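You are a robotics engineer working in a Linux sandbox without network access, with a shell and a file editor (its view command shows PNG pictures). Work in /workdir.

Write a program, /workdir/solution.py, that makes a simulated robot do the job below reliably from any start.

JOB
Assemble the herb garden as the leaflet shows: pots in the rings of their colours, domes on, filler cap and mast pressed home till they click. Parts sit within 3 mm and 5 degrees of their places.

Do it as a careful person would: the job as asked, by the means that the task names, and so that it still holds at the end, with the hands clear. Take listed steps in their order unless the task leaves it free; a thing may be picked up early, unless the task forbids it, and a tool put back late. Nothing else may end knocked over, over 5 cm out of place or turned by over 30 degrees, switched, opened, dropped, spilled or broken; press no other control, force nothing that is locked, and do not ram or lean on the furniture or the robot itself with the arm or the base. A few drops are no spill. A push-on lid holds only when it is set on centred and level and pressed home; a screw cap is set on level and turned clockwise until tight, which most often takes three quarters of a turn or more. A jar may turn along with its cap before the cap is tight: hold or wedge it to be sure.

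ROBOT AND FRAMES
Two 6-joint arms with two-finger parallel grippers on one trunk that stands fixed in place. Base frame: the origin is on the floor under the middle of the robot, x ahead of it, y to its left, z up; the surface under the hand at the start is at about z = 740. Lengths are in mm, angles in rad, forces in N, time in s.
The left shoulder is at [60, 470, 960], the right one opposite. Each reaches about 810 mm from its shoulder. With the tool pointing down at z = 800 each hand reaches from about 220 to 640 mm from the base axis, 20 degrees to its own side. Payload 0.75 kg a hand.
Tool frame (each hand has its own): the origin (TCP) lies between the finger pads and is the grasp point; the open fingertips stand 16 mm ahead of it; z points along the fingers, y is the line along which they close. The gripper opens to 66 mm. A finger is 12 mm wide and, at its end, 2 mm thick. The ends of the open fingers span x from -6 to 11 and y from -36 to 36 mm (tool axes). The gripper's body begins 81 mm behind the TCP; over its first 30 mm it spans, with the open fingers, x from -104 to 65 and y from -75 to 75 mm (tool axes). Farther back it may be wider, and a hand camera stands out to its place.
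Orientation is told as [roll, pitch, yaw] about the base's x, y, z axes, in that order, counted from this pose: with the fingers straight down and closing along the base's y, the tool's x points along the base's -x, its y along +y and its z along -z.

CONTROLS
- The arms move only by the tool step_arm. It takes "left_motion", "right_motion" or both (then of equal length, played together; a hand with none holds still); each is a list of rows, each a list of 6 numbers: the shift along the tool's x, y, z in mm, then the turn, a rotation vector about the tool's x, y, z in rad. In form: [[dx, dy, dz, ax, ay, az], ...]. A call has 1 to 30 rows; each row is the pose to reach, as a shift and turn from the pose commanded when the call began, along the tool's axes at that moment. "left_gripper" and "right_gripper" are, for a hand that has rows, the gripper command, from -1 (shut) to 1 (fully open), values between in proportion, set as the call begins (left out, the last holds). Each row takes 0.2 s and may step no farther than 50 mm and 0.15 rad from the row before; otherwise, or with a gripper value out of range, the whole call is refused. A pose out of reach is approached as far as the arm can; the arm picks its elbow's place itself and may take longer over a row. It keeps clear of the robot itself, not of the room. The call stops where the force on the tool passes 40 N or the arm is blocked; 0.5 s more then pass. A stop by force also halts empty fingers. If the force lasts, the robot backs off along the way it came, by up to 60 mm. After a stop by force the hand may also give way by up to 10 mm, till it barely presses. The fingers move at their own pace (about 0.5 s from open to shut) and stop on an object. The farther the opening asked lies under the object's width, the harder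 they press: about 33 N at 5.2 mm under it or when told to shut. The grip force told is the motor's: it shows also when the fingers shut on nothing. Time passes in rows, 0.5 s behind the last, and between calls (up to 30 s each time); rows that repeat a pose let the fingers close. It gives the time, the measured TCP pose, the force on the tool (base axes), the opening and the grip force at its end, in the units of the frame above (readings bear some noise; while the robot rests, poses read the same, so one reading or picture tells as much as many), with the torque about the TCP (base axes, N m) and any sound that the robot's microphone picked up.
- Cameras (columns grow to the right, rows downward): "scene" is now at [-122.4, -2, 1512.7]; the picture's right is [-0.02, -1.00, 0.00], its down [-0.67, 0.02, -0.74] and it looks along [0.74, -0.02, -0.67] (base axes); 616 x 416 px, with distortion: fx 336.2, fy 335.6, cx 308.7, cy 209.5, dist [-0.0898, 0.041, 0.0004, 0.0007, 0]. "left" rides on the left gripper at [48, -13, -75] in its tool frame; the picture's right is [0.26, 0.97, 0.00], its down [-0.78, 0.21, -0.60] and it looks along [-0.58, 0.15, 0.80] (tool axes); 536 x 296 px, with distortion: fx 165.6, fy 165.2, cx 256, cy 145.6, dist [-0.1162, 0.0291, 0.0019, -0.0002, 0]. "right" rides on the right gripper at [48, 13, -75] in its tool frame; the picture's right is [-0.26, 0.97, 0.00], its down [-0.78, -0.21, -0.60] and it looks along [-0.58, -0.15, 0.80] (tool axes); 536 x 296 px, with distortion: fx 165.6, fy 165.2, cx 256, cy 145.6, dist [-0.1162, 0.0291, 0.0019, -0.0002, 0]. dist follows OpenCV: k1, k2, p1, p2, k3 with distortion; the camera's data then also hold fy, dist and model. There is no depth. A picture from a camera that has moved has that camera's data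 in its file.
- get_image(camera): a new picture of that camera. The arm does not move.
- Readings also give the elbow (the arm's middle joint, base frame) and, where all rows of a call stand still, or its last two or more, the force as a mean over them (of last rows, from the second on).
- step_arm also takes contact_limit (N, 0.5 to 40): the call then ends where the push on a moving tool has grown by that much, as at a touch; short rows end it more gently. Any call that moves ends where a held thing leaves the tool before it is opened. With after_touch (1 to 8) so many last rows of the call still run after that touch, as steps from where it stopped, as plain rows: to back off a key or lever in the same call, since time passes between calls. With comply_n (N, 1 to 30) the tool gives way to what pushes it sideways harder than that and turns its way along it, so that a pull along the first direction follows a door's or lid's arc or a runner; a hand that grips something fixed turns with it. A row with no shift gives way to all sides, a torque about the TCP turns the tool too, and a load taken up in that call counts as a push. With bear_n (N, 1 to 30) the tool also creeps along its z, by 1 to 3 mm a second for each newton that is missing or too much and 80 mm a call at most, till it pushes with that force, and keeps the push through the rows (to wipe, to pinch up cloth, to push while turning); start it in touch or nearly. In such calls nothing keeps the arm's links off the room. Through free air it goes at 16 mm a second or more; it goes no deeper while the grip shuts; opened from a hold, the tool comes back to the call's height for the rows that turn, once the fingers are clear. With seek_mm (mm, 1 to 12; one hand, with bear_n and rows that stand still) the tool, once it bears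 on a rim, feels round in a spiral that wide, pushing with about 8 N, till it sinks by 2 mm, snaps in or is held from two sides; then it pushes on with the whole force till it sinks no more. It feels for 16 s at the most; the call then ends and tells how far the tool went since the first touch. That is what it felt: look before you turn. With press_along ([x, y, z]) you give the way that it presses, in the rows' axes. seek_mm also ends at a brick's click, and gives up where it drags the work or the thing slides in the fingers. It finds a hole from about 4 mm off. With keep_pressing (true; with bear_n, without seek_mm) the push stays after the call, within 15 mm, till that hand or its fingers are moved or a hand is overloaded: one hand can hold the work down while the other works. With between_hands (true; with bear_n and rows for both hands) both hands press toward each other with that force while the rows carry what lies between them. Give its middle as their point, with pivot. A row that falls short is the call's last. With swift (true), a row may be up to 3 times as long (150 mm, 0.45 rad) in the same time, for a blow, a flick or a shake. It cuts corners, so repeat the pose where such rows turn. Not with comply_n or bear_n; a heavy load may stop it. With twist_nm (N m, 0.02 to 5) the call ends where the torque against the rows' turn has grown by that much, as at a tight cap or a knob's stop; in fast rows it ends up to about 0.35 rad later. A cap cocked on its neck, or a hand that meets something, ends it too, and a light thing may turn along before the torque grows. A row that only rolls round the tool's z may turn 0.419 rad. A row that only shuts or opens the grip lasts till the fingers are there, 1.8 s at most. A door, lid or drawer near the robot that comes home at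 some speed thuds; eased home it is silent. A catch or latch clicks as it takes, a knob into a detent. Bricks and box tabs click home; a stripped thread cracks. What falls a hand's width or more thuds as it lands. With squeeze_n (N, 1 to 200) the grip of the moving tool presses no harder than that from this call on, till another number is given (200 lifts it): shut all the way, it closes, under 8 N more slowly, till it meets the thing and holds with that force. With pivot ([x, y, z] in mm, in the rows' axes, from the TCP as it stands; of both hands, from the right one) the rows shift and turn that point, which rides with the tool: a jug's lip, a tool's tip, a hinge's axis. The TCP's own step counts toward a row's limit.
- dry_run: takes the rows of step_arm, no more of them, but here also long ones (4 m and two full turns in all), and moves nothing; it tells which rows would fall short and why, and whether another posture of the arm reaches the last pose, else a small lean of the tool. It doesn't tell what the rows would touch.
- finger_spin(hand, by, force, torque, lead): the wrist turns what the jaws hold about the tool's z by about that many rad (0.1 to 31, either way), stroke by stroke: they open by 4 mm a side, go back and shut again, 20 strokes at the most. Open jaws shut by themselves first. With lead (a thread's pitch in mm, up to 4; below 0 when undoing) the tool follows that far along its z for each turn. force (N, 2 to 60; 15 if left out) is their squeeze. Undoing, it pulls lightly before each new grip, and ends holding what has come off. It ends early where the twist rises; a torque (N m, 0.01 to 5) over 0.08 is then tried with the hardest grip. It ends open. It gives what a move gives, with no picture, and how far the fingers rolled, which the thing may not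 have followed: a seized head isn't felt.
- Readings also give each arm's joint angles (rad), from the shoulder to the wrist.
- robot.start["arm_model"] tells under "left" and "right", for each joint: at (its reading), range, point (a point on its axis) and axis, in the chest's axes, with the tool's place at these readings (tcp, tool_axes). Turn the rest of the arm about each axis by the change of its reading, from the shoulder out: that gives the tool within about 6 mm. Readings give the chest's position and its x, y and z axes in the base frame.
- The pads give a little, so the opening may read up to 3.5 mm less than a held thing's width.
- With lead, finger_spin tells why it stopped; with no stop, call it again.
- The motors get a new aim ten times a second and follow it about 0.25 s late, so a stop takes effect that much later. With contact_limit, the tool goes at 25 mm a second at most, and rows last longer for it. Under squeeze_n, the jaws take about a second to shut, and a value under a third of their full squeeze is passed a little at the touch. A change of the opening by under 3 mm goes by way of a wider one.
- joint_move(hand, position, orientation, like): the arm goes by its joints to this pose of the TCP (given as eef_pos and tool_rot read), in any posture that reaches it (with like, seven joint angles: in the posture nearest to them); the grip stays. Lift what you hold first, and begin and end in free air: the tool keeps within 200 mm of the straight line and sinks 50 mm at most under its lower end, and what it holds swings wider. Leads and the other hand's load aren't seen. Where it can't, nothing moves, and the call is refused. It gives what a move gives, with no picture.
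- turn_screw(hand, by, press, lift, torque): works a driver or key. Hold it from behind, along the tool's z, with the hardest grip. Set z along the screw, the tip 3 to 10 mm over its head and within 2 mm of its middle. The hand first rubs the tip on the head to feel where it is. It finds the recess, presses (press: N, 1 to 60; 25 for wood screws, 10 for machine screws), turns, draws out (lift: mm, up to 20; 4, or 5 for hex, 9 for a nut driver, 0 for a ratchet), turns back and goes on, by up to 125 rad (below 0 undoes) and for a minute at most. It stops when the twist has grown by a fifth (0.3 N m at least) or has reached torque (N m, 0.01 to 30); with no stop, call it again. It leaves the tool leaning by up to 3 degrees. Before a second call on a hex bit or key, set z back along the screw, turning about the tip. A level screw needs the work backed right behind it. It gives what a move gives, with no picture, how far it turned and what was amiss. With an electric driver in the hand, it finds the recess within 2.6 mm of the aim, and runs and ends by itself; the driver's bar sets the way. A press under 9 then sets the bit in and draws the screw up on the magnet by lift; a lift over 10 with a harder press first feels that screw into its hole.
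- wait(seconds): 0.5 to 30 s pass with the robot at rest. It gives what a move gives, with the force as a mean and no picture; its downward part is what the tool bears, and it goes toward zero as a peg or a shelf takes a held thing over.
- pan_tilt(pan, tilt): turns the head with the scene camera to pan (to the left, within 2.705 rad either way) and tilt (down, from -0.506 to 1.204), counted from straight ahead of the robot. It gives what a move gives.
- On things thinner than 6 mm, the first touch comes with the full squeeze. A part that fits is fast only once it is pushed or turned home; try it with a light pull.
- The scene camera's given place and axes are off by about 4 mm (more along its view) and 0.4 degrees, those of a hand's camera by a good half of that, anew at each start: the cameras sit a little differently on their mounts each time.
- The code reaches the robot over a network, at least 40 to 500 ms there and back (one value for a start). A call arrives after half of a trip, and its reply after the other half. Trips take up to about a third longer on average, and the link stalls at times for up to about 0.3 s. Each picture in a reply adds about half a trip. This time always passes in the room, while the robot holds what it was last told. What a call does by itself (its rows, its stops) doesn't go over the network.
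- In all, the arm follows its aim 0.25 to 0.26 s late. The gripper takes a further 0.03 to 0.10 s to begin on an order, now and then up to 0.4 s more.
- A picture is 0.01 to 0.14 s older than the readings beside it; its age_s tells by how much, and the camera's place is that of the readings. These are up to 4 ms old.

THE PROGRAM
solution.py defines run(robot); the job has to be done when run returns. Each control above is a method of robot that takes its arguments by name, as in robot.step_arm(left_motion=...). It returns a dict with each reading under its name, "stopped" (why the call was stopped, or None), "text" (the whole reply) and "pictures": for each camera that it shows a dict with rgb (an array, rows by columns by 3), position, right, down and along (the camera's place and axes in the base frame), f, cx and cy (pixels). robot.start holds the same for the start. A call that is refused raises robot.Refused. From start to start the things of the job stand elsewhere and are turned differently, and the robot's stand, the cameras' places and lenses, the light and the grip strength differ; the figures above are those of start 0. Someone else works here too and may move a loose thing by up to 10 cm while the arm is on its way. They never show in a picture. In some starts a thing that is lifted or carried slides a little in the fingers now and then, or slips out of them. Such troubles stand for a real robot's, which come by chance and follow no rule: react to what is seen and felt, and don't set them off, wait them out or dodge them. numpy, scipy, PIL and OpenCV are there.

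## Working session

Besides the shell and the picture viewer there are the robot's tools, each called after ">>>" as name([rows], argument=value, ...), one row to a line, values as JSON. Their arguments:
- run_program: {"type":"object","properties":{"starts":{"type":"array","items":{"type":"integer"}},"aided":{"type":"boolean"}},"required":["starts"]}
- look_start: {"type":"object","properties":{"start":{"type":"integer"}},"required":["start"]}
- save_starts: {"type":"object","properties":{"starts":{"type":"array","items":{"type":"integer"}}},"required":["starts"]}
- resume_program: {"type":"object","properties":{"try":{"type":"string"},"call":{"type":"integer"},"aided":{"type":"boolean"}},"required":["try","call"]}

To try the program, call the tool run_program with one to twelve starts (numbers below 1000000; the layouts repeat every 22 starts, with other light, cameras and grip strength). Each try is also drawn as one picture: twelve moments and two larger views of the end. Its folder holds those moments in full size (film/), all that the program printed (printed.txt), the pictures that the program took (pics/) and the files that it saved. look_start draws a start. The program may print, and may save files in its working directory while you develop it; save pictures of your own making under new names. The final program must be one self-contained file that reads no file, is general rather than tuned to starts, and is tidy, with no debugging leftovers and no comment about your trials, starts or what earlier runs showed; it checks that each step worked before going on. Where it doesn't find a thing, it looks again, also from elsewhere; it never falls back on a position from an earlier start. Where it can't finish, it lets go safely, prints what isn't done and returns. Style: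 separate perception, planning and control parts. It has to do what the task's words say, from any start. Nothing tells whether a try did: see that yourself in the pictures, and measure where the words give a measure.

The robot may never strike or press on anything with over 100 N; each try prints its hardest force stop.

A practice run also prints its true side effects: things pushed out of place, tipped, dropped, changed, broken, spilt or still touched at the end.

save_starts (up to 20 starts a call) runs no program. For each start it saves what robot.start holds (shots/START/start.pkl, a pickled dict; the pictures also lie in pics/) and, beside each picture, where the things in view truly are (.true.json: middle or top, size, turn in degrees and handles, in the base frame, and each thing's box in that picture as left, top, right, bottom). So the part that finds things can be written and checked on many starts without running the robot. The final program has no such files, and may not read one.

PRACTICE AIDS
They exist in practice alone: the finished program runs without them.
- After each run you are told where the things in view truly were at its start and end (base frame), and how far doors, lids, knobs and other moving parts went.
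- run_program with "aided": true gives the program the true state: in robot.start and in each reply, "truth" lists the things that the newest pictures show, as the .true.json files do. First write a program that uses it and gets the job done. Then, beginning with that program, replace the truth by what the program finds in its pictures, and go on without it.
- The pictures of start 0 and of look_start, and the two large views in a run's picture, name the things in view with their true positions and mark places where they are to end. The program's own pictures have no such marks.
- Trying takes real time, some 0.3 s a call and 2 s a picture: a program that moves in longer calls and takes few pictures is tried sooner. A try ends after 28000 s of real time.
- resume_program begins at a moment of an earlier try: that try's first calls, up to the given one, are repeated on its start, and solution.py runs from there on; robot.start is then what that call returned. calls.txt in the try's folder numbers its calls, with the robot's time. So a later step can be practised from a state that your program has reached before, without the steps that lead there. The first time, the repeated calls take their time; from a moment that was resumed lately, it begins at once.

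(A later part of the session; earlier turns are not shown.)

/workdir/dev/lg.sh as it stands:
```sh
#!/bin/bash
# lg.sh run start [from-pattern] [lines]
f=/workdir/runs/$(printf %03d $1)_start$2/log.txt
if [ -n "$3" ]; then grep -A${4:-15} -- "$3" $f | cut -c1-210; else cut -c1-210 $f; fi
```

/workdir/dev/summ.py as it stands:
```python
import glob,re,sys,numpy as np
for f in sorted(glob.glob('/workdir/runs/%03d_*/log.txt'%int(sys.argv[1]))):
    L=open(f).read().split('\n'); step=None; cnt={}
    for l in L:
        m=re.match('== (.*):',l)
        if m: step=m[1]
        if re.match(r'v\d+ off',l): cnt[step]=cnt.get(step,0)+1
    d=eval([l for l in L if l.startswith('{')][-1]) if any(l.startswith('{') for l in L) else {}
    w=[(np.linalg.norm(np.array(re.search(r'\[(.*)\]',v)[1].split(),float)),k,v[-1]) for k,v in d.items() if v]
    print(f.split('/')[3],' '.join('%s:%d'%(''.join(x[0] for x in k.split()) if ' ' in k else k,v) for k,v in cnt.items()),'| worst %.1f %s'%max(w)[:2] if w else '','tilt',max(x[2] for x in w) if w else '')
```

```bash
cd /workdir/dev; python summ.py 31; ./lg.sh 31 333 "== green dome:" 60 | cut -c1-200
```

```text
031_start319 float:10 deck:9 cap:4 gp:6 yp:10 pp:5 gd:8 yd:12 pd:10 mast:10 lamp:7 | worst 3.0 green pot tilt 2
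031_start325 float:19 deck:6 cap:7 gp:4 yp:4 pp:10 gd:7 gd:3 gd:6 gd:7 yd:8 pd:10 mast:11 lamp:10 | worst 2.2 yellow pot tilt 2
031_start326 float:4 deck:5 cap:6 gp:10 yp:5 pp:6 gd:15 yd:14 pd:10 mast:9 lamp:9 | worst 3.0 green pot tilt 2
031_start327 float:4 deck1:6 cap:4 gp:4 yp:10 pp:4 gd:7 yd:10 pd:7 mast:7 lamp:14 | worst 1.8 purple pot tilt 2
031_start328 float:10 deck:7 cap:4 gp:4 yp:6 pp:8 gd:4 yd:6 pd:9 mast:8 lamp:7 | worst 2.7 purple dome tilt 2
031_start329 float:8 deck1:5 cap:5 | worst 1.6 deck tilt 0
031_start330 float:7 deck:8 cap:4 gp:5 yp:4 pp:5 gd:5 yd:9 pd:4 mast:12 lamp:17 | worst 1.7 purple dome tilt 2
031_start331 float:7 deck:6 cap:8 gp:4 yp:7 pp:5 gd:11 yd:10 pd:10 mast:12 lamp:11 | worst 3.0 yellow dome tilt 2
031_start332 float:3 deck:5 cap:5 gp:5 yp:4 pp:5 gd:4 yd:4 pd:5 mast:7 lamp:4 lamp1:6 | worst 1.5 purple pot tilt 2
031_start333 float:4 deck:5 cap:7 gp:5 yp:4 pp:4 gd:2 gd:4 gd:2 gd:3 gd:3 gd:4 | worst 1.5 deck tilt 0
031_start334 float:8 deck:12 cap:5 gp:7 yp:4 pp:5 gd:4 yd:4 pd:10 mast:54 mast4:2 | worst 2.3 green pot tilt 0
031_start335 float:5 deck:5 cap:4 gp:10 yp:5 pp:5 gd:8 yd:6 pd:9 mast:9 lamp:7 | worst 1.9 yellow pot tilt 2
== green dome: call 208, t=430
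v92 close_in green dome [ 1.09 0.44 0.31 0.03 -0.29 0.1 ] lean 25 green dome 0.82/82 | green dome 0.81/76 | green dome 0.80/77
v93 holds green dome opening 45.2 tilt 0.4 slip [ 0.11 -0.04 -0.76] 0.4 green dome 0.79/74 | green dome 0.80/75
v94 off [-1.34 3.81 27.89] rot [ 2.3 -0.45 -0.43] F [1.5, 2.1, 1.5] trough 0.93/124 | deck 1.00/76 | green dome 0.78/88 | green dome 0.78/86 TRUE [-1. 5.12 27.8 ] tilt 3
v95 off [-0.09 -0.3 13.63] rot [0.35 0.05 0.05] F [-2.7, -7.0, -1.1] trough 0.90/119 | deck 1.00/78 | green dome 0.74/82 | green dome 0.75/82 TRUE [-1.07 1.12 13.8 ] tilt 1
green dome, attempt 1: the right arm cannot reach there
SETBACK
v96 holds green dome opening 44.9 tilt 0.5 slip [-0.04 -0.01 0.01] 0.2 green dome 0.76/83 | green dome 0.76/83
== green dome1: call 228, t=470
v97 search ['trough', 'holder'] missing []
v98 off [-2.8 3.67 35.59] rot [ 0.63 -0.01 -0.42] F [-1.1, -3.6, -0.6] trough 0.91/121 | deck 1.00/76 | green dome 0.79/87 | green dome 0.79/87 TRUE [-3. 5.16 34.8 ] tilt 1
v99 off [-1.03 0.29 18.15] rot [ 0.35 0.1 -0.08] F [0.0, -0.2, 1.8] trough 0.90/122 | deck 1.00/77 | green dome 0.72/79 | green dome 0.72/80 TRUE [-2.06 2.14 17.8 ] tilt 0
v100 off [-1.56 0.4 14.44] rot [0.42 0.13 0.03] F [1.4, 1.7, 1.9] trough 0.92/119 | deck 1.00/78 | green dome 0.75/82 | green dome 0.75/83 TRUE [-2.06 2.14 14.8 ] tilt 0
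v101 off [-0.69 0.37 12.51] rot [0.18 0.08 0.13] F [-1.2, -4.4, 0.3] trough 0.91/118 | deck 1.00/79 | green dome 0.73/80 | green dome 0.74/81 TRUE [-1.06 2.12 12.8 ] tilt 0
green dome, attempt 2: the right arm cannot reach there
SETBACK
v102 holds green dome opening 44.9 tilt 0.5 slip [-0. 0. 0.] 0.1 green dome 0.76/83 | green dome 0.77/85
== green dome2: call 242, t=505
v103 search ['trough', 'holder'] missing []
v104 off [-2.18 1.38 28.81] rot [-0.1 0.6 -0.39] F [-3.4, -6.4, -0.1] trough 0.94/126 | deck 1.00/78 | green dome 0.76/84 | green dome 0.76/84 TRUE [-3.04 3.16 28.8 ] tilt 0
v105 off [-0.37 0.48 15.67] rot [-0.45 0.22 -0.04] F [5.2, 9.3, -0.6] trough 0.94/127 | deck 1.00/78 | green dome 0.74/82 | green dome 0.74/83 TRUE [-1.06 2.12 15.8 ] tilt 0
green dome, attempt 3: the right arm cannot reach there
SETBACK
v106 holds green dome opening 44.9 tilt 0.9 slip [ 0.01 -0.01 0.03] 0.1 green dome 0.74/83 | green dome 0.74/83
v107 holds green dome opening 44.9 tilt 1.1 slip [-0.01 -0.01 0. ] 0.2 green dome 0.75/84 | green dome 0.74/83
put down [('green dome', '(539 -143 740) tilt 0')] lean 23
== green dome3: call 258, t=555
v108 search ['trough', 'holder', 'green dome'] missing []
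v109 search ['green dome'] missing []
inspected green dome [ 540. -141.77 765.5 ] (540 -142 740) tilt 0 TRUE [([462.0, -457.0, 761.0], 0), ([677.0, -347.0, 761.0], 0), ([543.0, -141.0, 761.0], 0)]
v112 close_in green dome [ 0.22 -0.07 -1.17 0.5 0.19 -0.19] lean 25 green dome 0.83/81 | green dome 0.87/81 | green dome 0.85/91
v113 holds green dome opening 45.1 tilt 0.4 slip [ 0.16 -0.08 -0.26] 0.2 green dome 0.67/63 | green dome 0.69/65
v114 off [-3.25 4.41 26.38] rot [ 2.46 -0.69 -0.44] F [1.1, 2.3, 1.2] trough 0.90/118 | deck 0.99/76 | green dome 0.76/87 | green dome 0.79/86 TRUE [-3. 5.16 25.8 ] tilt 3
v115 off [ 0.77 0.17 17.97] rot [-0.07 0.23 0.08] F [-3.5, -7.7, 0.2] trough 0.89/124 | deck 1.00/79 | green dome 0.76/87 | green dome 0.78/86 TRUE [-0.07 1.11 17.8 ] tilt 0
v116 off [ 0.31 0.05 11.19] rot [-0.21 -0.02 -0.07] F [1.5, 1.0, 0.8] trough 0.91/124 | deck 1.00/79 | green dome 0.81/88 TRUE [-0.07 1.11 10.8 ] tilt 0
green dome, attempt 4: the right arm cannot reach there
SETBACK
v117 holds green dome opening 45.0 tilt 0.8 slip [-0.02 -0.01 0.02] 0.0 green dome 0.77/86 | green dome 0.78/88
== green dome4: call 282, t=622
v118 search ['trough', 'holder'] missing []
v119 off [-1.89 2.68 30.12] rot [ 0.9 0.45 -0.52] F [0.9, 0.4, 1.5] trough 0.92/124 | deck 1.00/78 | green dome 0.78/87 | green dome 0.79/87 TRUE [-2.02 4.14 29.8 ] tilt 1
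v120 off [-1.57 -0.03 16.53] rot [ 0.1 -0.32 -0.08] F [0.4, 1.8, 0.7] trough 0.92/127 | deck 1.00/79 | green dome 0.77/84 | green dome 0.76/83 TRUE [-2.07 1.14 15.8 ] tilt 1
v121 off [0.73 0.28 6.96] rot [-0.37 0.16 0.12] F [-3.6, -6.1, -1.2] trough 0.89/116 | deck 1.00/78 | green dome 0.79/64 | green dome 0.86/68 TRUE [-0.06 2.11 6.8 ] tilt 1
green dome, attempt 5: the right arm cannot reach there
SETBACK
v122 holds green dome opening 45.0 tilt 0.6 slip [ 0.01 0.02 -0.05] 0.3 green dome 0.84/67
== green dome5: call 294, t=653
v123 search ['trough', 'holder'] missing []
v124 off [-2.02 4.41 29.5 ] rot [ 0.04 0.54 -0.24] F [-2.5, -5.6, -1.0] trough 0.92/123 | deck 1.00/77 | green dome 0.77/86 | green dome 0.77/86 TRUE [-2.99 6.16 28.8 ] tilt 0
v125 off [-1.69 1.75 18.51] rot [0.13 0.24 0.04] F [5.0, 9.3, -1.6] trough 0.89/121 | deck 1.00/78 | green dome 0.75/84 | green dome 0.73/83 TRUE [-3.04 3.16 18.8 ] tilt 0
v126 off [-1.26 -1.15 12.71] rot [-0.03 0.27 0.2 ] F [4.9, 8.3, -0.1] trough 0.89/120 | deck 1.00/81 | green dome 0.78/84 | green dome 0.75/82 TRUE [-2.09 0.14 12.8 ] tilt 0
v127 off [-0.19 0.11 11.84] rot [-0.2 -0.08 -0.21] F [5.8, 9.0, -0.4] trough 0.91/125 | deck 1.00/79 | green dome 0.78/85 | green dome 0.77/84 TRUE [-1.07 1.12 11.8 ] tilt 0
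green dome, attempt 6: the right arm cannot reach there
SETBACK
v128 holds green dome opening 45.0 tilt 0.8 slip [0.01 0.01 0.03] 0.1 green dome 0.74/82 | green dome 0.74/82
v129 holds green dome opening 45.0 tilt 0.9 slip [ 0.03 -0.02 -0.07] 0.2 green dome 0.70/80 | green dome 0.71/80
put down [('green dome', '(539 -143 740) tilt 0')] lean 23
Not done: green dome, yellow dome, purple dome, mast, lamp
{'float': 'TRUE [-0.79 -0.3 0. ] tilt 0', 'deck': 'TRUE [-0.3 1.5 0. ] tilt 0', 'cap': 'TRUE [-0.78 0.69 0.2 ] tilt 0', 'green pot': 'TRUE [-0.07 1.11 -0.5 ] tilt 0', 'yellow pot': 'TRUE [-1.07 0.97 -
real 1343 s
```

```bash
cd /workdir/dev; ./lg.sh 31 334 "== mast:" 110 | cut -c1-200
```

```text
== mast: call 324, t=597
v149 close_in mast [ 0.15 1.54 -0.35 -0.05 -0.09 -0.1 ] lean 40 holder 0.96/78 | mast 0.95/105 | mast 0.94/112 | mast 0.92/119
v150 holds mast opening 15.1 tilt 2.0 slip [ 1.07 -0.19 -0.36] 0.6 mast 0.90/92
v151 holds mast opening 15.1 tilt 0.5 slip [ 0.26 0.03 -0.21] 0.1 mast 0.83/80
v152 off [-2.04 1.56 71.63] rot [ 0.72 -0.1 -0.01] F [0.0, -0.4, 0.3] trough 0.95/199 | mast 0.87/178 TRUE [-2.63 0.09 70. ] tilt 1
v153 off [ 0.27 2.23 69.47] rot [-0.24 -0.51 0.09] F [0.1, 0.6, 1.0] trough 0.96/149 | mast 0.70/99 | mast 0.72/100 TRUE [-2.33 -0.86 69. ] tilt 1
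v154 holds mast opening 15.1 tilt 0.3 slip [-0.19 -0.06 0.17] 0.1 mast 0.86/88
v155 off [-0.73 0.34 61. ] rot [0.46 0.07 0.01] F [0.0, 0.8, 1.7] trough 0.95/147 | mast 0.74/105 | mast 0.75/103 TRUE [-1.06 -1.5 61. ] tilt 1
v156 off [-0.28 0.47 55.46] rot [-0.06 -0.19 -0.2 ] F [0.6, -0.5, 1.7] trough 0.89/141 | mast 0.78/109 | mast 0.76/100 TRUE [-2.02 -1.81 55. ] tilt 1
v157 off [ 0.01 -0.65 52.3 ] rot [-0.11 -0.09 -0.5 ] F [-0.4, -0.4, 0.5] trough 0.91/192 | mast 0.71/172 | mast 0.72/177 TRUE [-1.71 -2.76 54. ] tilt 1
v158 holds mast opening 15.1 tilt 1.0 slip [-0.68 -0.1 0.32] 0.8 mast 0.94/99
v159 off [ 1.79 1.86 49.23] rot [-1.18 -0.24 -0.28] F [-0.5, -0.2, 7.8] trough 0.95/183 | mast 0.72/168 | mast 0.74/169 TRUE [-2.33 -0.86 50. ] tilt 1
INSERT mast False
v160 off [-1.3 -0.39 52.53] rot [ 0.09 0.54 -0.16] F [2.7, 1.1, 0.6] trough 0.91/185 | mast 0.72/172 | mast 0.71/172 TRUE [-4.23 -1.48 53. ] tilt 2
v161 off [-3.22 -2.14 50.94] rot [0.79 1.02 0.09] F [1.0, 1.0, 0.2] trough 0.94/139 | mast 0.72/98 | mast 0.71/96 TRUE [-4.23 -1.48 52. ] tilt 2
v162 off [ 1.85 0.69 48.4 ] rot [-0.46 0.04 -0.17] F [2.5, 2.0, 1.3] trough 0.84/144 | mast 0.81/105 TRUE [-1.06 -1.5 49. ] tilt 0
v163 off [-0.46 -1.57 50.55] rot [-0.25 0.25 0.06] F [2.6, 1.7, 0.0] trough 0.88/144 | mast 0.77/100 | mast 0.80/103 TRUE [-3.61 -3.38 51. ] tilt 0
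v164 off [-1.21 -2.13 49.96] rot [-0.03 0.24 0.42] F [3.2, 2.8, 1.5] trough 0.89/144 | mast 0.79/106 | mast 0.77/102 TRUE [-3.61 -3.38 52. ] tilt 1
v165 off [-1.34 -2.29 51.01] rot [0.06 0.32 0.2 ] F [3.8, 3.3, 0.5] trough 0.84/139 | mast 0.74/100 | mast 0.72/98 TRUE [-3.61 -3.38 53. ] tilt 1
v166 off [ 1.29 -1.16 49.04] rot [-0.41 0.06 0.11] F [3.5, 3.3, -0.2] trough 0.85/141 | mast 0.85/111 TRUE [-2.66 -3.07 51. ] tilt 0
v167 off [-0.82 -0.98 52.56] rot [-0.11 -0.06 0.27] F [4.6, 3.4, 0.6] trough 0.87/143 | mast 0.77/107 | mast 0.78/107 TRUE [-2.66 -3.07 55. ] tilt 0
v168 off [-0.16 -0.46 51.46] rot [-0.08 -0.24 -0.27] F [2.6, 3.4, -0.5] trough 0.89/190 | mast 0.76/178 | mast 0.78/183 TRUE [-2.66 -3.07 55. ] tilt 0
v169 holds mast opening 15.1 tilt 0.6 slip [ 0.6 0.17 -0.38] 0.3 mast 0.91/94
v170 off [-1.16 2.04 47.83] rot [ 0.43 -0.65 -0.19] F [3.3, 3.6, 0.5] trough 0.95/183 | mast 0.71/171 | mast 0.72/172 TRUE [-2.33 -0.86 50. ] tilt 1
INSERT mast False
v171 off [ 2.31 -0.75 60.37] rot [-0.05 0.04 0.22] F [2.7, 3.7, -1.0] trough 0.95/193 | mast 0.79/173 | mast 0.80/176 TRUE [-1.4 -3.71 62. ] tilt 0
v172 off [-3.57 0.98 62.12] rot [ 0.89 -0.46 0.14] F [2.5, 3.2, 0.6] trough 0.96/193 | mast 0.81/175 TRUE [-4.87 -2.74 63. ] tilt 1
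v173 off [-1.43 -0.09 60.29] rot [ 0.6 -0.3 0.15] F [2.9, 1.9, 1.2] trough 0.95/189 | mast 0.81/180 TRUE [-3.61 -3.38 61. ] tilt 1
v174 off [ 0.33 -1.93 59.87] rot [ 0.24 -0.12 0.23] F [-0.5, 0.3, -0.3] trough 0.95/188 | mast 0.82/180 TRUE [-2.99 -5.28 61. ] tilt 0
v175 off [-1.61 -1.02 60.49] rot [ 0.66 -0.04 0.07] F [0.7, 0.2, 2.7] trough 0.95/186 | mast 0.79/175 | mast 0.80/175 TRUE [-3.61 -3.38 61. ] tilt 1
v176 off [-0.24 0.29 56.11] rot [ 0.16 -0.29 0.05] F [0.5, 0.2, 0.4] trough 0.95/185 | mast 0.79/178 | mast 0.79/177 TRUE [-3.61 -3.38 57. ] tilt 1
v177 off [ 0.33 -0.49 54.15] rot [-0.35 -0.3 -0.09] F [-0.6, -0.7, 0.3] trough 0.95/138 | mast 0.68/102 | mast 0.69/97 TRUE [-3.61 -3.38 55. ] tilt 0
v178 holds mast opening 15.1 tilt 0.8 slip [-0.82 -0.23 0.44] 1.4 mast 0.91/91
v179 off [-3.26 0.67 49.37] rot [-0.22 0.19 -0.75] F [0.2, 0.6, 9.5] trough 0.90/140 | mast 0.70/112 | mast 0.74/117 TRUE [-4.87 -2.74 50. ] tilt 1
INSERT mast False
v180 off [ 3.45 -1.47 49.44] rot [-1.02 1.04 -0.37] F [2.5, 3.0, 2.7] trough 0.94/131 | mast 0.79/126 | mast 0.81/129 TRUE [-0.45 -3.4 50. ] tilt 2
v181 off [ 3.42 -0.95 50.04] rot [-0.35 0.57 -0.29] F [3.6, 3.0, 0.6] trough 0.96/134 | mast 0.69/123 | mast 0.68/120 TRUE [ 0.81 -4.05 50. ] tilt 1
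v182 off [ 4.54 -1.52 50.03] rot [-0.31 0.43 0.06] F [2.9, 2.9, -0.5] trough 0.96/135 | mast 0.70/103 | mast 0.67/121 TRUE [ 1.12 -5. 51. ] tilt 0
v183 off [ 4.1 0.62 50.82] rot [-0.2 0.1 -0.12] F [3.8, 2.7, -0.7] trough 0.88/140 | mast 0.75/105 | mast 0.77/105 TRUE [ 0.81 -4.05 51. ] tilt 0
v184 off [ 3.81 -1.04 51.34] rot [-0.34 0.06 0.19] F [3.9, 2.7, -0.7] trough 0.87/139 | mast 0.75/103 | mast 0.82/109 TRUE [ 0.17 -5.31 52. ] tilt 1
v185 off [ 1.07 -0.95 52.77] rot [ 0.13 -0.02 0.69] F [2.9, 3.0, -1.3] trough 0.87/139 | mast 0.68/98 | mast 0.71/105 TRUE [-1.73 -5.92 55. ] tilt 1
v186 off [ 1.3 -2.16 52.57] rot [ 0.2 -0.21 0.79] F [2.8, 1.9, -0.4] trough 0.85/169 | mast 0.85/175 TRUE [-0.78 -5.61 55. ] tilt 1
v187 off [ 3.4 1.39 56.57] rot [-0.06 -0.14 0.21] F [0.6, 1.0, -1.0] trough 0.94/170 | mast 0.88/169 TRUE [ 0.2 -2.14 58. ] tilt 1
v188 off [ 0.44 2.75 57.69] rot [ 0.42 -0.43 -0.17] F [1.5, 2.3, 0.2] trough 0.95/167 | mast 0.93/175 TRUE [-2.33 -0.86 59. ] tilt 1
v189 off [ 0.61 1.08 57.1 ] rot [ 0.45 -0.25 -0.05] F [2.8, 2.1, 0.5] trough 0.94/167 | mast 0.86/165 TRUE [-2.02 -1.81 58. ] tilt 1
v190 off [ 2.17 -1.39 55.93] rot [ 0.1 -0.08 0.14] F [2.1, 1.9, 0.4] trough 0.95/167 | mast 0.90/172 TRUE [-1.09 -4.66 56. ] tilt 0
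v191 off [ 3.12 -1.93 55. ] rot [-0.56 -0.2 0.1 ] F [2.0, 0.7, 0.4] trough 0.96/138 | mast 0.77/103 | mast 0.76/103 TRUE [-0.14 -4.35 56. ] tilt 0
v192 holds mast opening 15.1 tilt 1.0 slip [ 0.04 0.1 -0.2 ] 0.7 mast 0.82/89
v193 off [ 2.2 0.76 49.55] rot [ 0.09 -0.27 -0.09] F [1.3, 0.9, 1.5] trough 0.87/142 | mast 0.77/101 | mast 0.78/102 TRUE [ 0.2 -2.14 50. ] tilt 1
INSERT mast False
v194 off [ 0.16 0.25 59.52] rot [ 0.04 0.09 -0.19] F [2.9, 1.0, -0.6] trough 0.93/143 | mast 0.71/98 | mast 0.77/111 TRUE [-2.97 -2.12 61. ] tilt 1
v195 off [-2.09 0.42 57.08] rot [ 0.56 -0.06 0.16] F [1.8, 1.4, 0.6] trough 0.94/145 | mast 0.75/103 | mast 0.71/107 TRUE [-2.97 -2.12 59. ] tilt 1
v196 off [ 2.11 -1.39 54.53] rot [-0.05 0.24 0.15] F [-1.2, -1.7, -0.6] trough 0.89/140 | mast 0.77/111 | mast 0.73/109 TRUE [-0.45 -3.4 57. ] tilt 0
v197 off [ 1.19 -0.84 54.29] rot [0.06 0.14 0.18] F [-2.4, -2.7, 0.1] trough 0.89/140 | mast 0.70/103 | mast 0.70/102 TRUE [-1.71 -2.76 58. ] tilt 1
v198 off [-2.94 1.51 57.46] rot [ 0.43 -0.14 -0.1 ] F [-0.9, -1.7, 0.9] trough 0.94/146 | mast 0.65/104 | mast 0.69/106 TRUE [-4.23 -1.48 60. ] tilt 1
v199 off [-0.82 0.94 53.71] rot [ 0.22 -0.07 0.11] F [-1.3, 0.5, -0.2] trough 0.92/143 | mast 0.72/106 | mast 0.74/108 TRUE [-2.97 -2.12 57. ] tilt 1
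v200 off [ 0.67 2.02 50.17] rot [-0.08 -0.32 -0.81] F [-0.7, -1.2, -1.2] trough 0.89/193 | mast 0.74/178 | mast 0.74/179 TRUE [-2.02 -1.81 56. ] tilt 0
v201 holds mast opening 15.1 tilt 0.7 slip [ 0.24 0.07 -0.14] 0.1 mast 0.82/89
v202 off [-0.68 2.32 45.56] rot [-0.12 -0.48 -0.16] F [0.6, 0.5, 3.0] trough 0.95/185 | mast 0.70/162 | mast 0.71/170 TRUE [-4.23 -1.48 50. ] tilt 1
v203 holds mast opening 15.2 tilt 1.6 slip [-2.87 -0.82 2.18] 3.8 mast 0.83/84
v204 off [ 0.02 4.16 45.24] rot [-3.75 -0.12 -1.07] F [0.7, 2.5, 22.8] trough 0.91/179 | mast 0.74/171 | mast 0.74/174 TRUE [-10.86 -0.48 50. ] tilt 3
v205 holds mast opening 15.1 tilt 2.3 slip [-1.26 0.3 -1.97] 7.3 mast 0.89/82
v206 off [ 0.22 3.96 45.13] rot [-3.22 -0.45 -0.78] F [1.9, 3.5, 22.8] trough 0.94/183 | mast 0.81/175 TRUE [-11.5 -1.74 50. ] tilt 3
v207 holds mast opening 15.1 tilt 2.5 slip [ 0.3 0.24 -1.07] 8.0 mast 0.89/74
v208 off [-0.09 4.04 45.06] rot [-3.11 -0.95 -0.28] F [0.0, 0.4, 20.9] trough 0.93/181 | mast 0.84/183 TRUE [-12.14 -3. 50. ] tilt 3
INSERT mast True
v209 holds mast opening 15.1 tilt 4.8 slip [-12.71 -0.05 -2.75] 19.0 mast 0.42/37 | mast 0.71/55 | mast 0.78/66
v210 off [-1.05 3.91 49.18] rot [-5.21 -1.87 0.48] F [0.0, 0.6, 18.9] trough 0.87/180 | mast 0.90/189 TRUE [-16.9 -4.54 50. ] tilt 5
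v211 holds mast opening 15.1 tilt 9.0 slip [-12.31 -0.13 -0.56] 8.2 mast 0.51/47 | mast 0.73/69 | mast 0.79/76
v212 off [-1.6 3.56 50.15] rot [-8.56 -2.24 0.14] F [-2.0, -0.2, 18.9] trough 0.93/182 | mast 0.85/181 TRUE [-22.92 -5.45 49. ] tilt 9
v213 holds mast opening 15.2 tilt 14.3 slip [-14.29 -0.04 1.2 ] 7.8 mast 0.37/32 | mast 0.53/54 | mast 0.55/59
v214 off [ 6.08 4.18 39.25] rot [-15.23 -3.72 -0.17] F [0.0, 2.9, 10.3] trough 0.90/177 | mast 0.80/172 TRUE [-29.57 -7.61 38. ] tilt 16
v215 holds mast opening 15.2 tilt 19.7 slip [-10.81 -0.25 3.58] 8.9 mast 0.52/48 | mast 0.70/70 | mast 0.72/76
v216 off [ 4.79 3.14 45.77] rot [-19.91 -5.06 0.63] F [-4.1, -1.0, 15.9] trough 0.90/178 | mast 0.77/166 | mast 0.77/167 TRUE [-37.49 -9.13 37. ] tilt 20
v217 holds mast opening 15.3 tilt 26.4 slip [-10.26 -0.82 3.77] 8.7 mast 0.38/30 | mast 0.68/75 | mast 0.79/72
v218 off [11.82 7.52 37.39] rot [-26.93 -6.34 -0.1 ] F [1.8, 5.6, 8.7] trough 0.92/175 | mast 0.84/145 TRUE [-52.06 -12.81 32. ] tilt 29
v219 holds mast opening 15.3 tilt 33.0 slip [-3.86 -1.74 2.77] 9.9 mast 0.66/62 | mast 0.77/87 | mast 0.74/70
v220 off [13.31 9.46 39.56] rot [-32.56 -6.37 0.23] F [3.0, 5.1, 12.3] trough 0.83/143 | mast 0.66/121 | mast 0.63/117 TRUE [-62.5 -13.05 26. ] tilt 35
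mast, attempt 1: the mast does not click
SETBACK
v221 holds mast opening 15.4 tilt 34.2 slip [ 0.71 -0.91 1.27] 1.5 mast 0.68/86 | mast 0.72/86
v222 holds mast opening 15.3 tilt 32.9 slip [-4.13 1.6 0.51] 1.7 mast 0.75/68 | mast 0.87/80 | mast 0.88/81
While backing off: no room to put the mast down
While backing off: no clear way for the right arm
== mast1: call 482, t=862
v223 search ['trough', 'holder'] missing ['holder']
v224 search ['holder'] missing ['holder']
mast, attempt 2: no clear way for the right arm
SETBACK
v225 holds mast opening 15.3 tilt 32.7 slip [-0.01 0.4 -0.14] 0.1 mast 0.78/66 | mast 0.81/68
v226 holds mast opening 15.3 tilt 33.4 slip [-0.11 0.21 -0.24] 0.2 mast 0.77/63 | mast 0.83/72
While backing off: no room to put the mast down
While backing off: no clear way for the right arm
== mast2: call 490, t=877
v227 search ['trough', 'holder'] missing ['holder']
v228 search ['holder'] missing ['holder']
mast, attempt 3: no clear way for the right arm
SETBACK
v229 holds mast opening 15.3 tilt 32.9 slip [ 0. 0.1 -0.04] 0.2 mast 0.80/66
v230 holds mast opening 15.3 tilt 33.6 slip [-0.16 0.11 -0.16] 0.1 mast 0.69/58 | mast 0.80/66
While backing off: no room to put the mast down
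While backing off: no clear way for the right arm
== mast3: call 499, t=898
v231 search ['trough', 'holder'] missing ['holder']
v232 search ['holder'] missing ['holder']
mast, attempt 4: no clear way for the right arm
SETBACK
v233 holds mast opening 15.3 tilt 32.9 slip [-0.09 0.01 -0.09] 0.2 mast 0.58/52 | mast 0.62/56
v234 holds mast opening 15.3 tilt 33.9 slip [-0.13 0.39 -0.34] 0.3 mast 0.70/60 | mast 0.66/58
While backing off: no room to put the mast down
While backing off: no clear way for the right arm
```

```bash
cd /workdir/dev; ./lg.sh 31 329 "== deck:" 120 | cut -c1-200
```

```text
== deck: call 81, t=204
deck, attempt 1: the deck is not where it was
SETBACK deck 0.96/316 | deck 0.06/16
== deck1: call 91, t=229
v37 search ['trough', 'deck', 'holder'] missing []
v40 close_in deck [-0.66 1.02 0.66 0.1 0.02 -0.19] lean 5 deck 0.96/317 | deck 0.97/273 | deck 0.97/253
v41 holds deck opening 11.3 tilt 0.3 slip [ 0.02 -0.18 -0.05] 0.1 deck 0.96/176
v42 holds deck opening 11.3 tilt 0.5 slip [ 0.06 -0.02 -0.03] 0.1 deck 0.97/182
v43 off [-2.16 0.1 46.24] rot [0.79 0.99 0.07] F [0.4, -0.1, -0.1] trough 0.85/232 | deck 0.96/251 TRUE [-1.33 -0.48 44. ] tilt 0
v44 off [-2.37 -0.35 44.29] rot [0.78 0.73 0.16] F [0.4, 0.9, -0.8] trough 0.90/102 | deck 0.88/386 TRUE [-2.35 -1.46 43. ] tilt 1
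v45 holds deck opening 11.3 tilt 1.2 slip [-0.12 -0.61 -1.08] 0.6 deck 0.95/176
v46 off [ 0.33 -0.5 38.6 ] rot [ 0.22 -0.25 -0.42] F [1.1, -0.7, -0.3] trough 0.90/103 | deck 0.92/407 TRUE [-0.35 -1.5 37. ] tilt 1
v47 off [-0.22 0.34 33.25] rot [-0.03 0.03 0.17] F [0.6, -1.9, 0.8] trough 0.91/102 | deck 0.92/401 TRUE [-0.33 -0.5 32. ] tilt 0
v48 holds deck opening 11.3 tilt 0.3 slip [0.19 0.4 0.45] 0.6 deck 0.97/171
v49 off [0.68 0.87 1.78] rot [-0.61 -0.06 -0.03] F [1.7, -4.5, -1.1] trough 0.82/260 | deck 0.74/275 | deck 0.74/276 TRUE [0.69 0.49 1. ] tilt 0
INSERT deck True
v50 seated [ 0.35 0.83 -0.11 -0.06 -0.2 -0.11] trough 0.94/313 | deck 0.75/284 | deck 0.75/285
== cap: call 122, t=307
v55 close_in cap [-0.66 0.21 -0.94 -0.37 -0.08 -0.14] lean 5 cap 0.88/85 | cap 0.91/86 | cap 0.90/87 | cap 0.93/90
v56 holds cap opening 34.8 tilt 0.9 slip [-2. -0.11 -1.21] 1.3 cap 0.94/59
v57 off [-1.66 1.2 31.29] rot [-1.28 1.38 0.07] F [0.7, 0.4, 1.8] trough 0.96/247 | deck 0.80/151 | cap 0.84/54 TRUE [-1.77 1.71 30.2 ] tilt 1
v58 off [ 0.36 -1.45 19.75] rot [-0.43 0.61 0.05] F [4.2, 3.8, -1.0] trough 0.91/213 | deck 0.92/182 | cap 0.91/58 TRUE [ 1.18 -1.34 19.2 ] tilt 2
v59 off [ 0.71 -1.18 15.52] rot [-0.05 -0.01 0.25] F [0.5, 0.8, 1.7] trough 0.92/218 | deck 0.97/192 | cap 0.92/59 TRUE [ 1.18 -1.34 15.2 ] tilt 2
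v60 off [ 0.95 -1.08 4.01] rot [-0.25 0.21 -0.16] F [-0.4, 0.7, 1.1] trough 0.92/212 | deck 0.95/192 | cap 0.94/60 TRUE [ 1.18 -1.34 3.2 ] tilt 2
INSERT cap True
v61 off [ 0.43 -0.2 3.61] rot [-0.1 0.32 -0.1 ] F [0.0, 1.1, 0.6] trough 0.93/218 | deck 0.98/196 | cap 0.92/59 TRUE [ 0.18 -1.33 3.2 ] tilt 3
[145 step_arm] ['heard: snap']
== green pot: call 148, t=360
v65 close_in green pot [-1.26 0.49 0.24 -0.09 -0.12 0.23] lean 30 green pot 0.81/162 | green pot 0.81/152 | green pot 0.84/153
[157 step_arm] ['stopped in row 6 (right hand): the held thing left the tool; the commanded pose is now the measured one']
green pot, attempt 1: stopped in row 6 (right hand): the held thing left the tool; the commanded pose is now the measured one
SETBACK
== green pot1: call 162, t=392
v66 search ['trough', 'holder', 'green pot'] missing []
green pot, attempt 2: no clear way for the right arm
SETBACK
== green pot2: call 165, t=414
v67 search ['trough', 'green pot', 'holder'] missing []
green pot, attempt 3: no clear way for the right arm
SETBACK
== green pot3: call 168, t=436
v68 search ['trough', 'green pot', 'holder'] missing []
green pot, attempt 4: no clear way for the right arm
SETBACK
== green pot4: call 171, t=458
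v69 search ['trough', 'green pot', 'holder'] missing []
green pot, attempt 5: no clear way for the right arm
SETBACK
== green pot5: call 174, t=483
v70 search ['trough', 'green pot', 'holder'] missing []
green pot, attempt 6: no clear way for the right arm
SETBACK
Not done: green pot, yellow pot, purple pot, green dome, yellow dome, purple dome, mast, lamp
{'float': '', 'deck': 'TRUE [ 0.65 -1.51 0. ] tilt 0', 'cap': 'TRUE [ 0.18 -1.33 0.2 ] tilt 0'}
real 954 s
```

```bash
cd /workdir; wc -l src/*; cat dev/build.sh dev/res.sh
```

```text
   153 src/a_geometry.py
   137 src/b_shape.py
   282 src/c_parts.py
   211 src/d_view.py
    37 src/e_handcam.py
    86 src/e_layout.py
   150 src/e_survey.py
    63 src/f_kinematics.py
   153 src/g_routes.py
    54 src/h_calibration.py
   163 src/i_choices.py
   174 src/m_arm.py
   134 src/m_body.py
   156 src/n_fitting.py
   269 src/p_job.py
     4 src/z_run.py
  2226 total
#!/bin/bash
# build.sh [dev files...] -> solution.py
cd /workdir; cat src/[a-z]_*.py > solution.py
for f in "$@"; do cat dev/$f >> solution.py; done
python -m py_compile solution.py && wc -l solution.py
#!/bin/bash
# res.sh [RUNDIR step [nsteps]] : builds the dev solution, with resume if given
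cd /workdir/dev
if [ -n "$1" ]; then echo "RESUME = ('$1', '$2', ${3:-99})" > cfg.py; grep "== $2:" ../runs/$1/log.txt; else echo "RESUME = None" > cfg.py; fi
./build.sh devlib.py cfg.py
```

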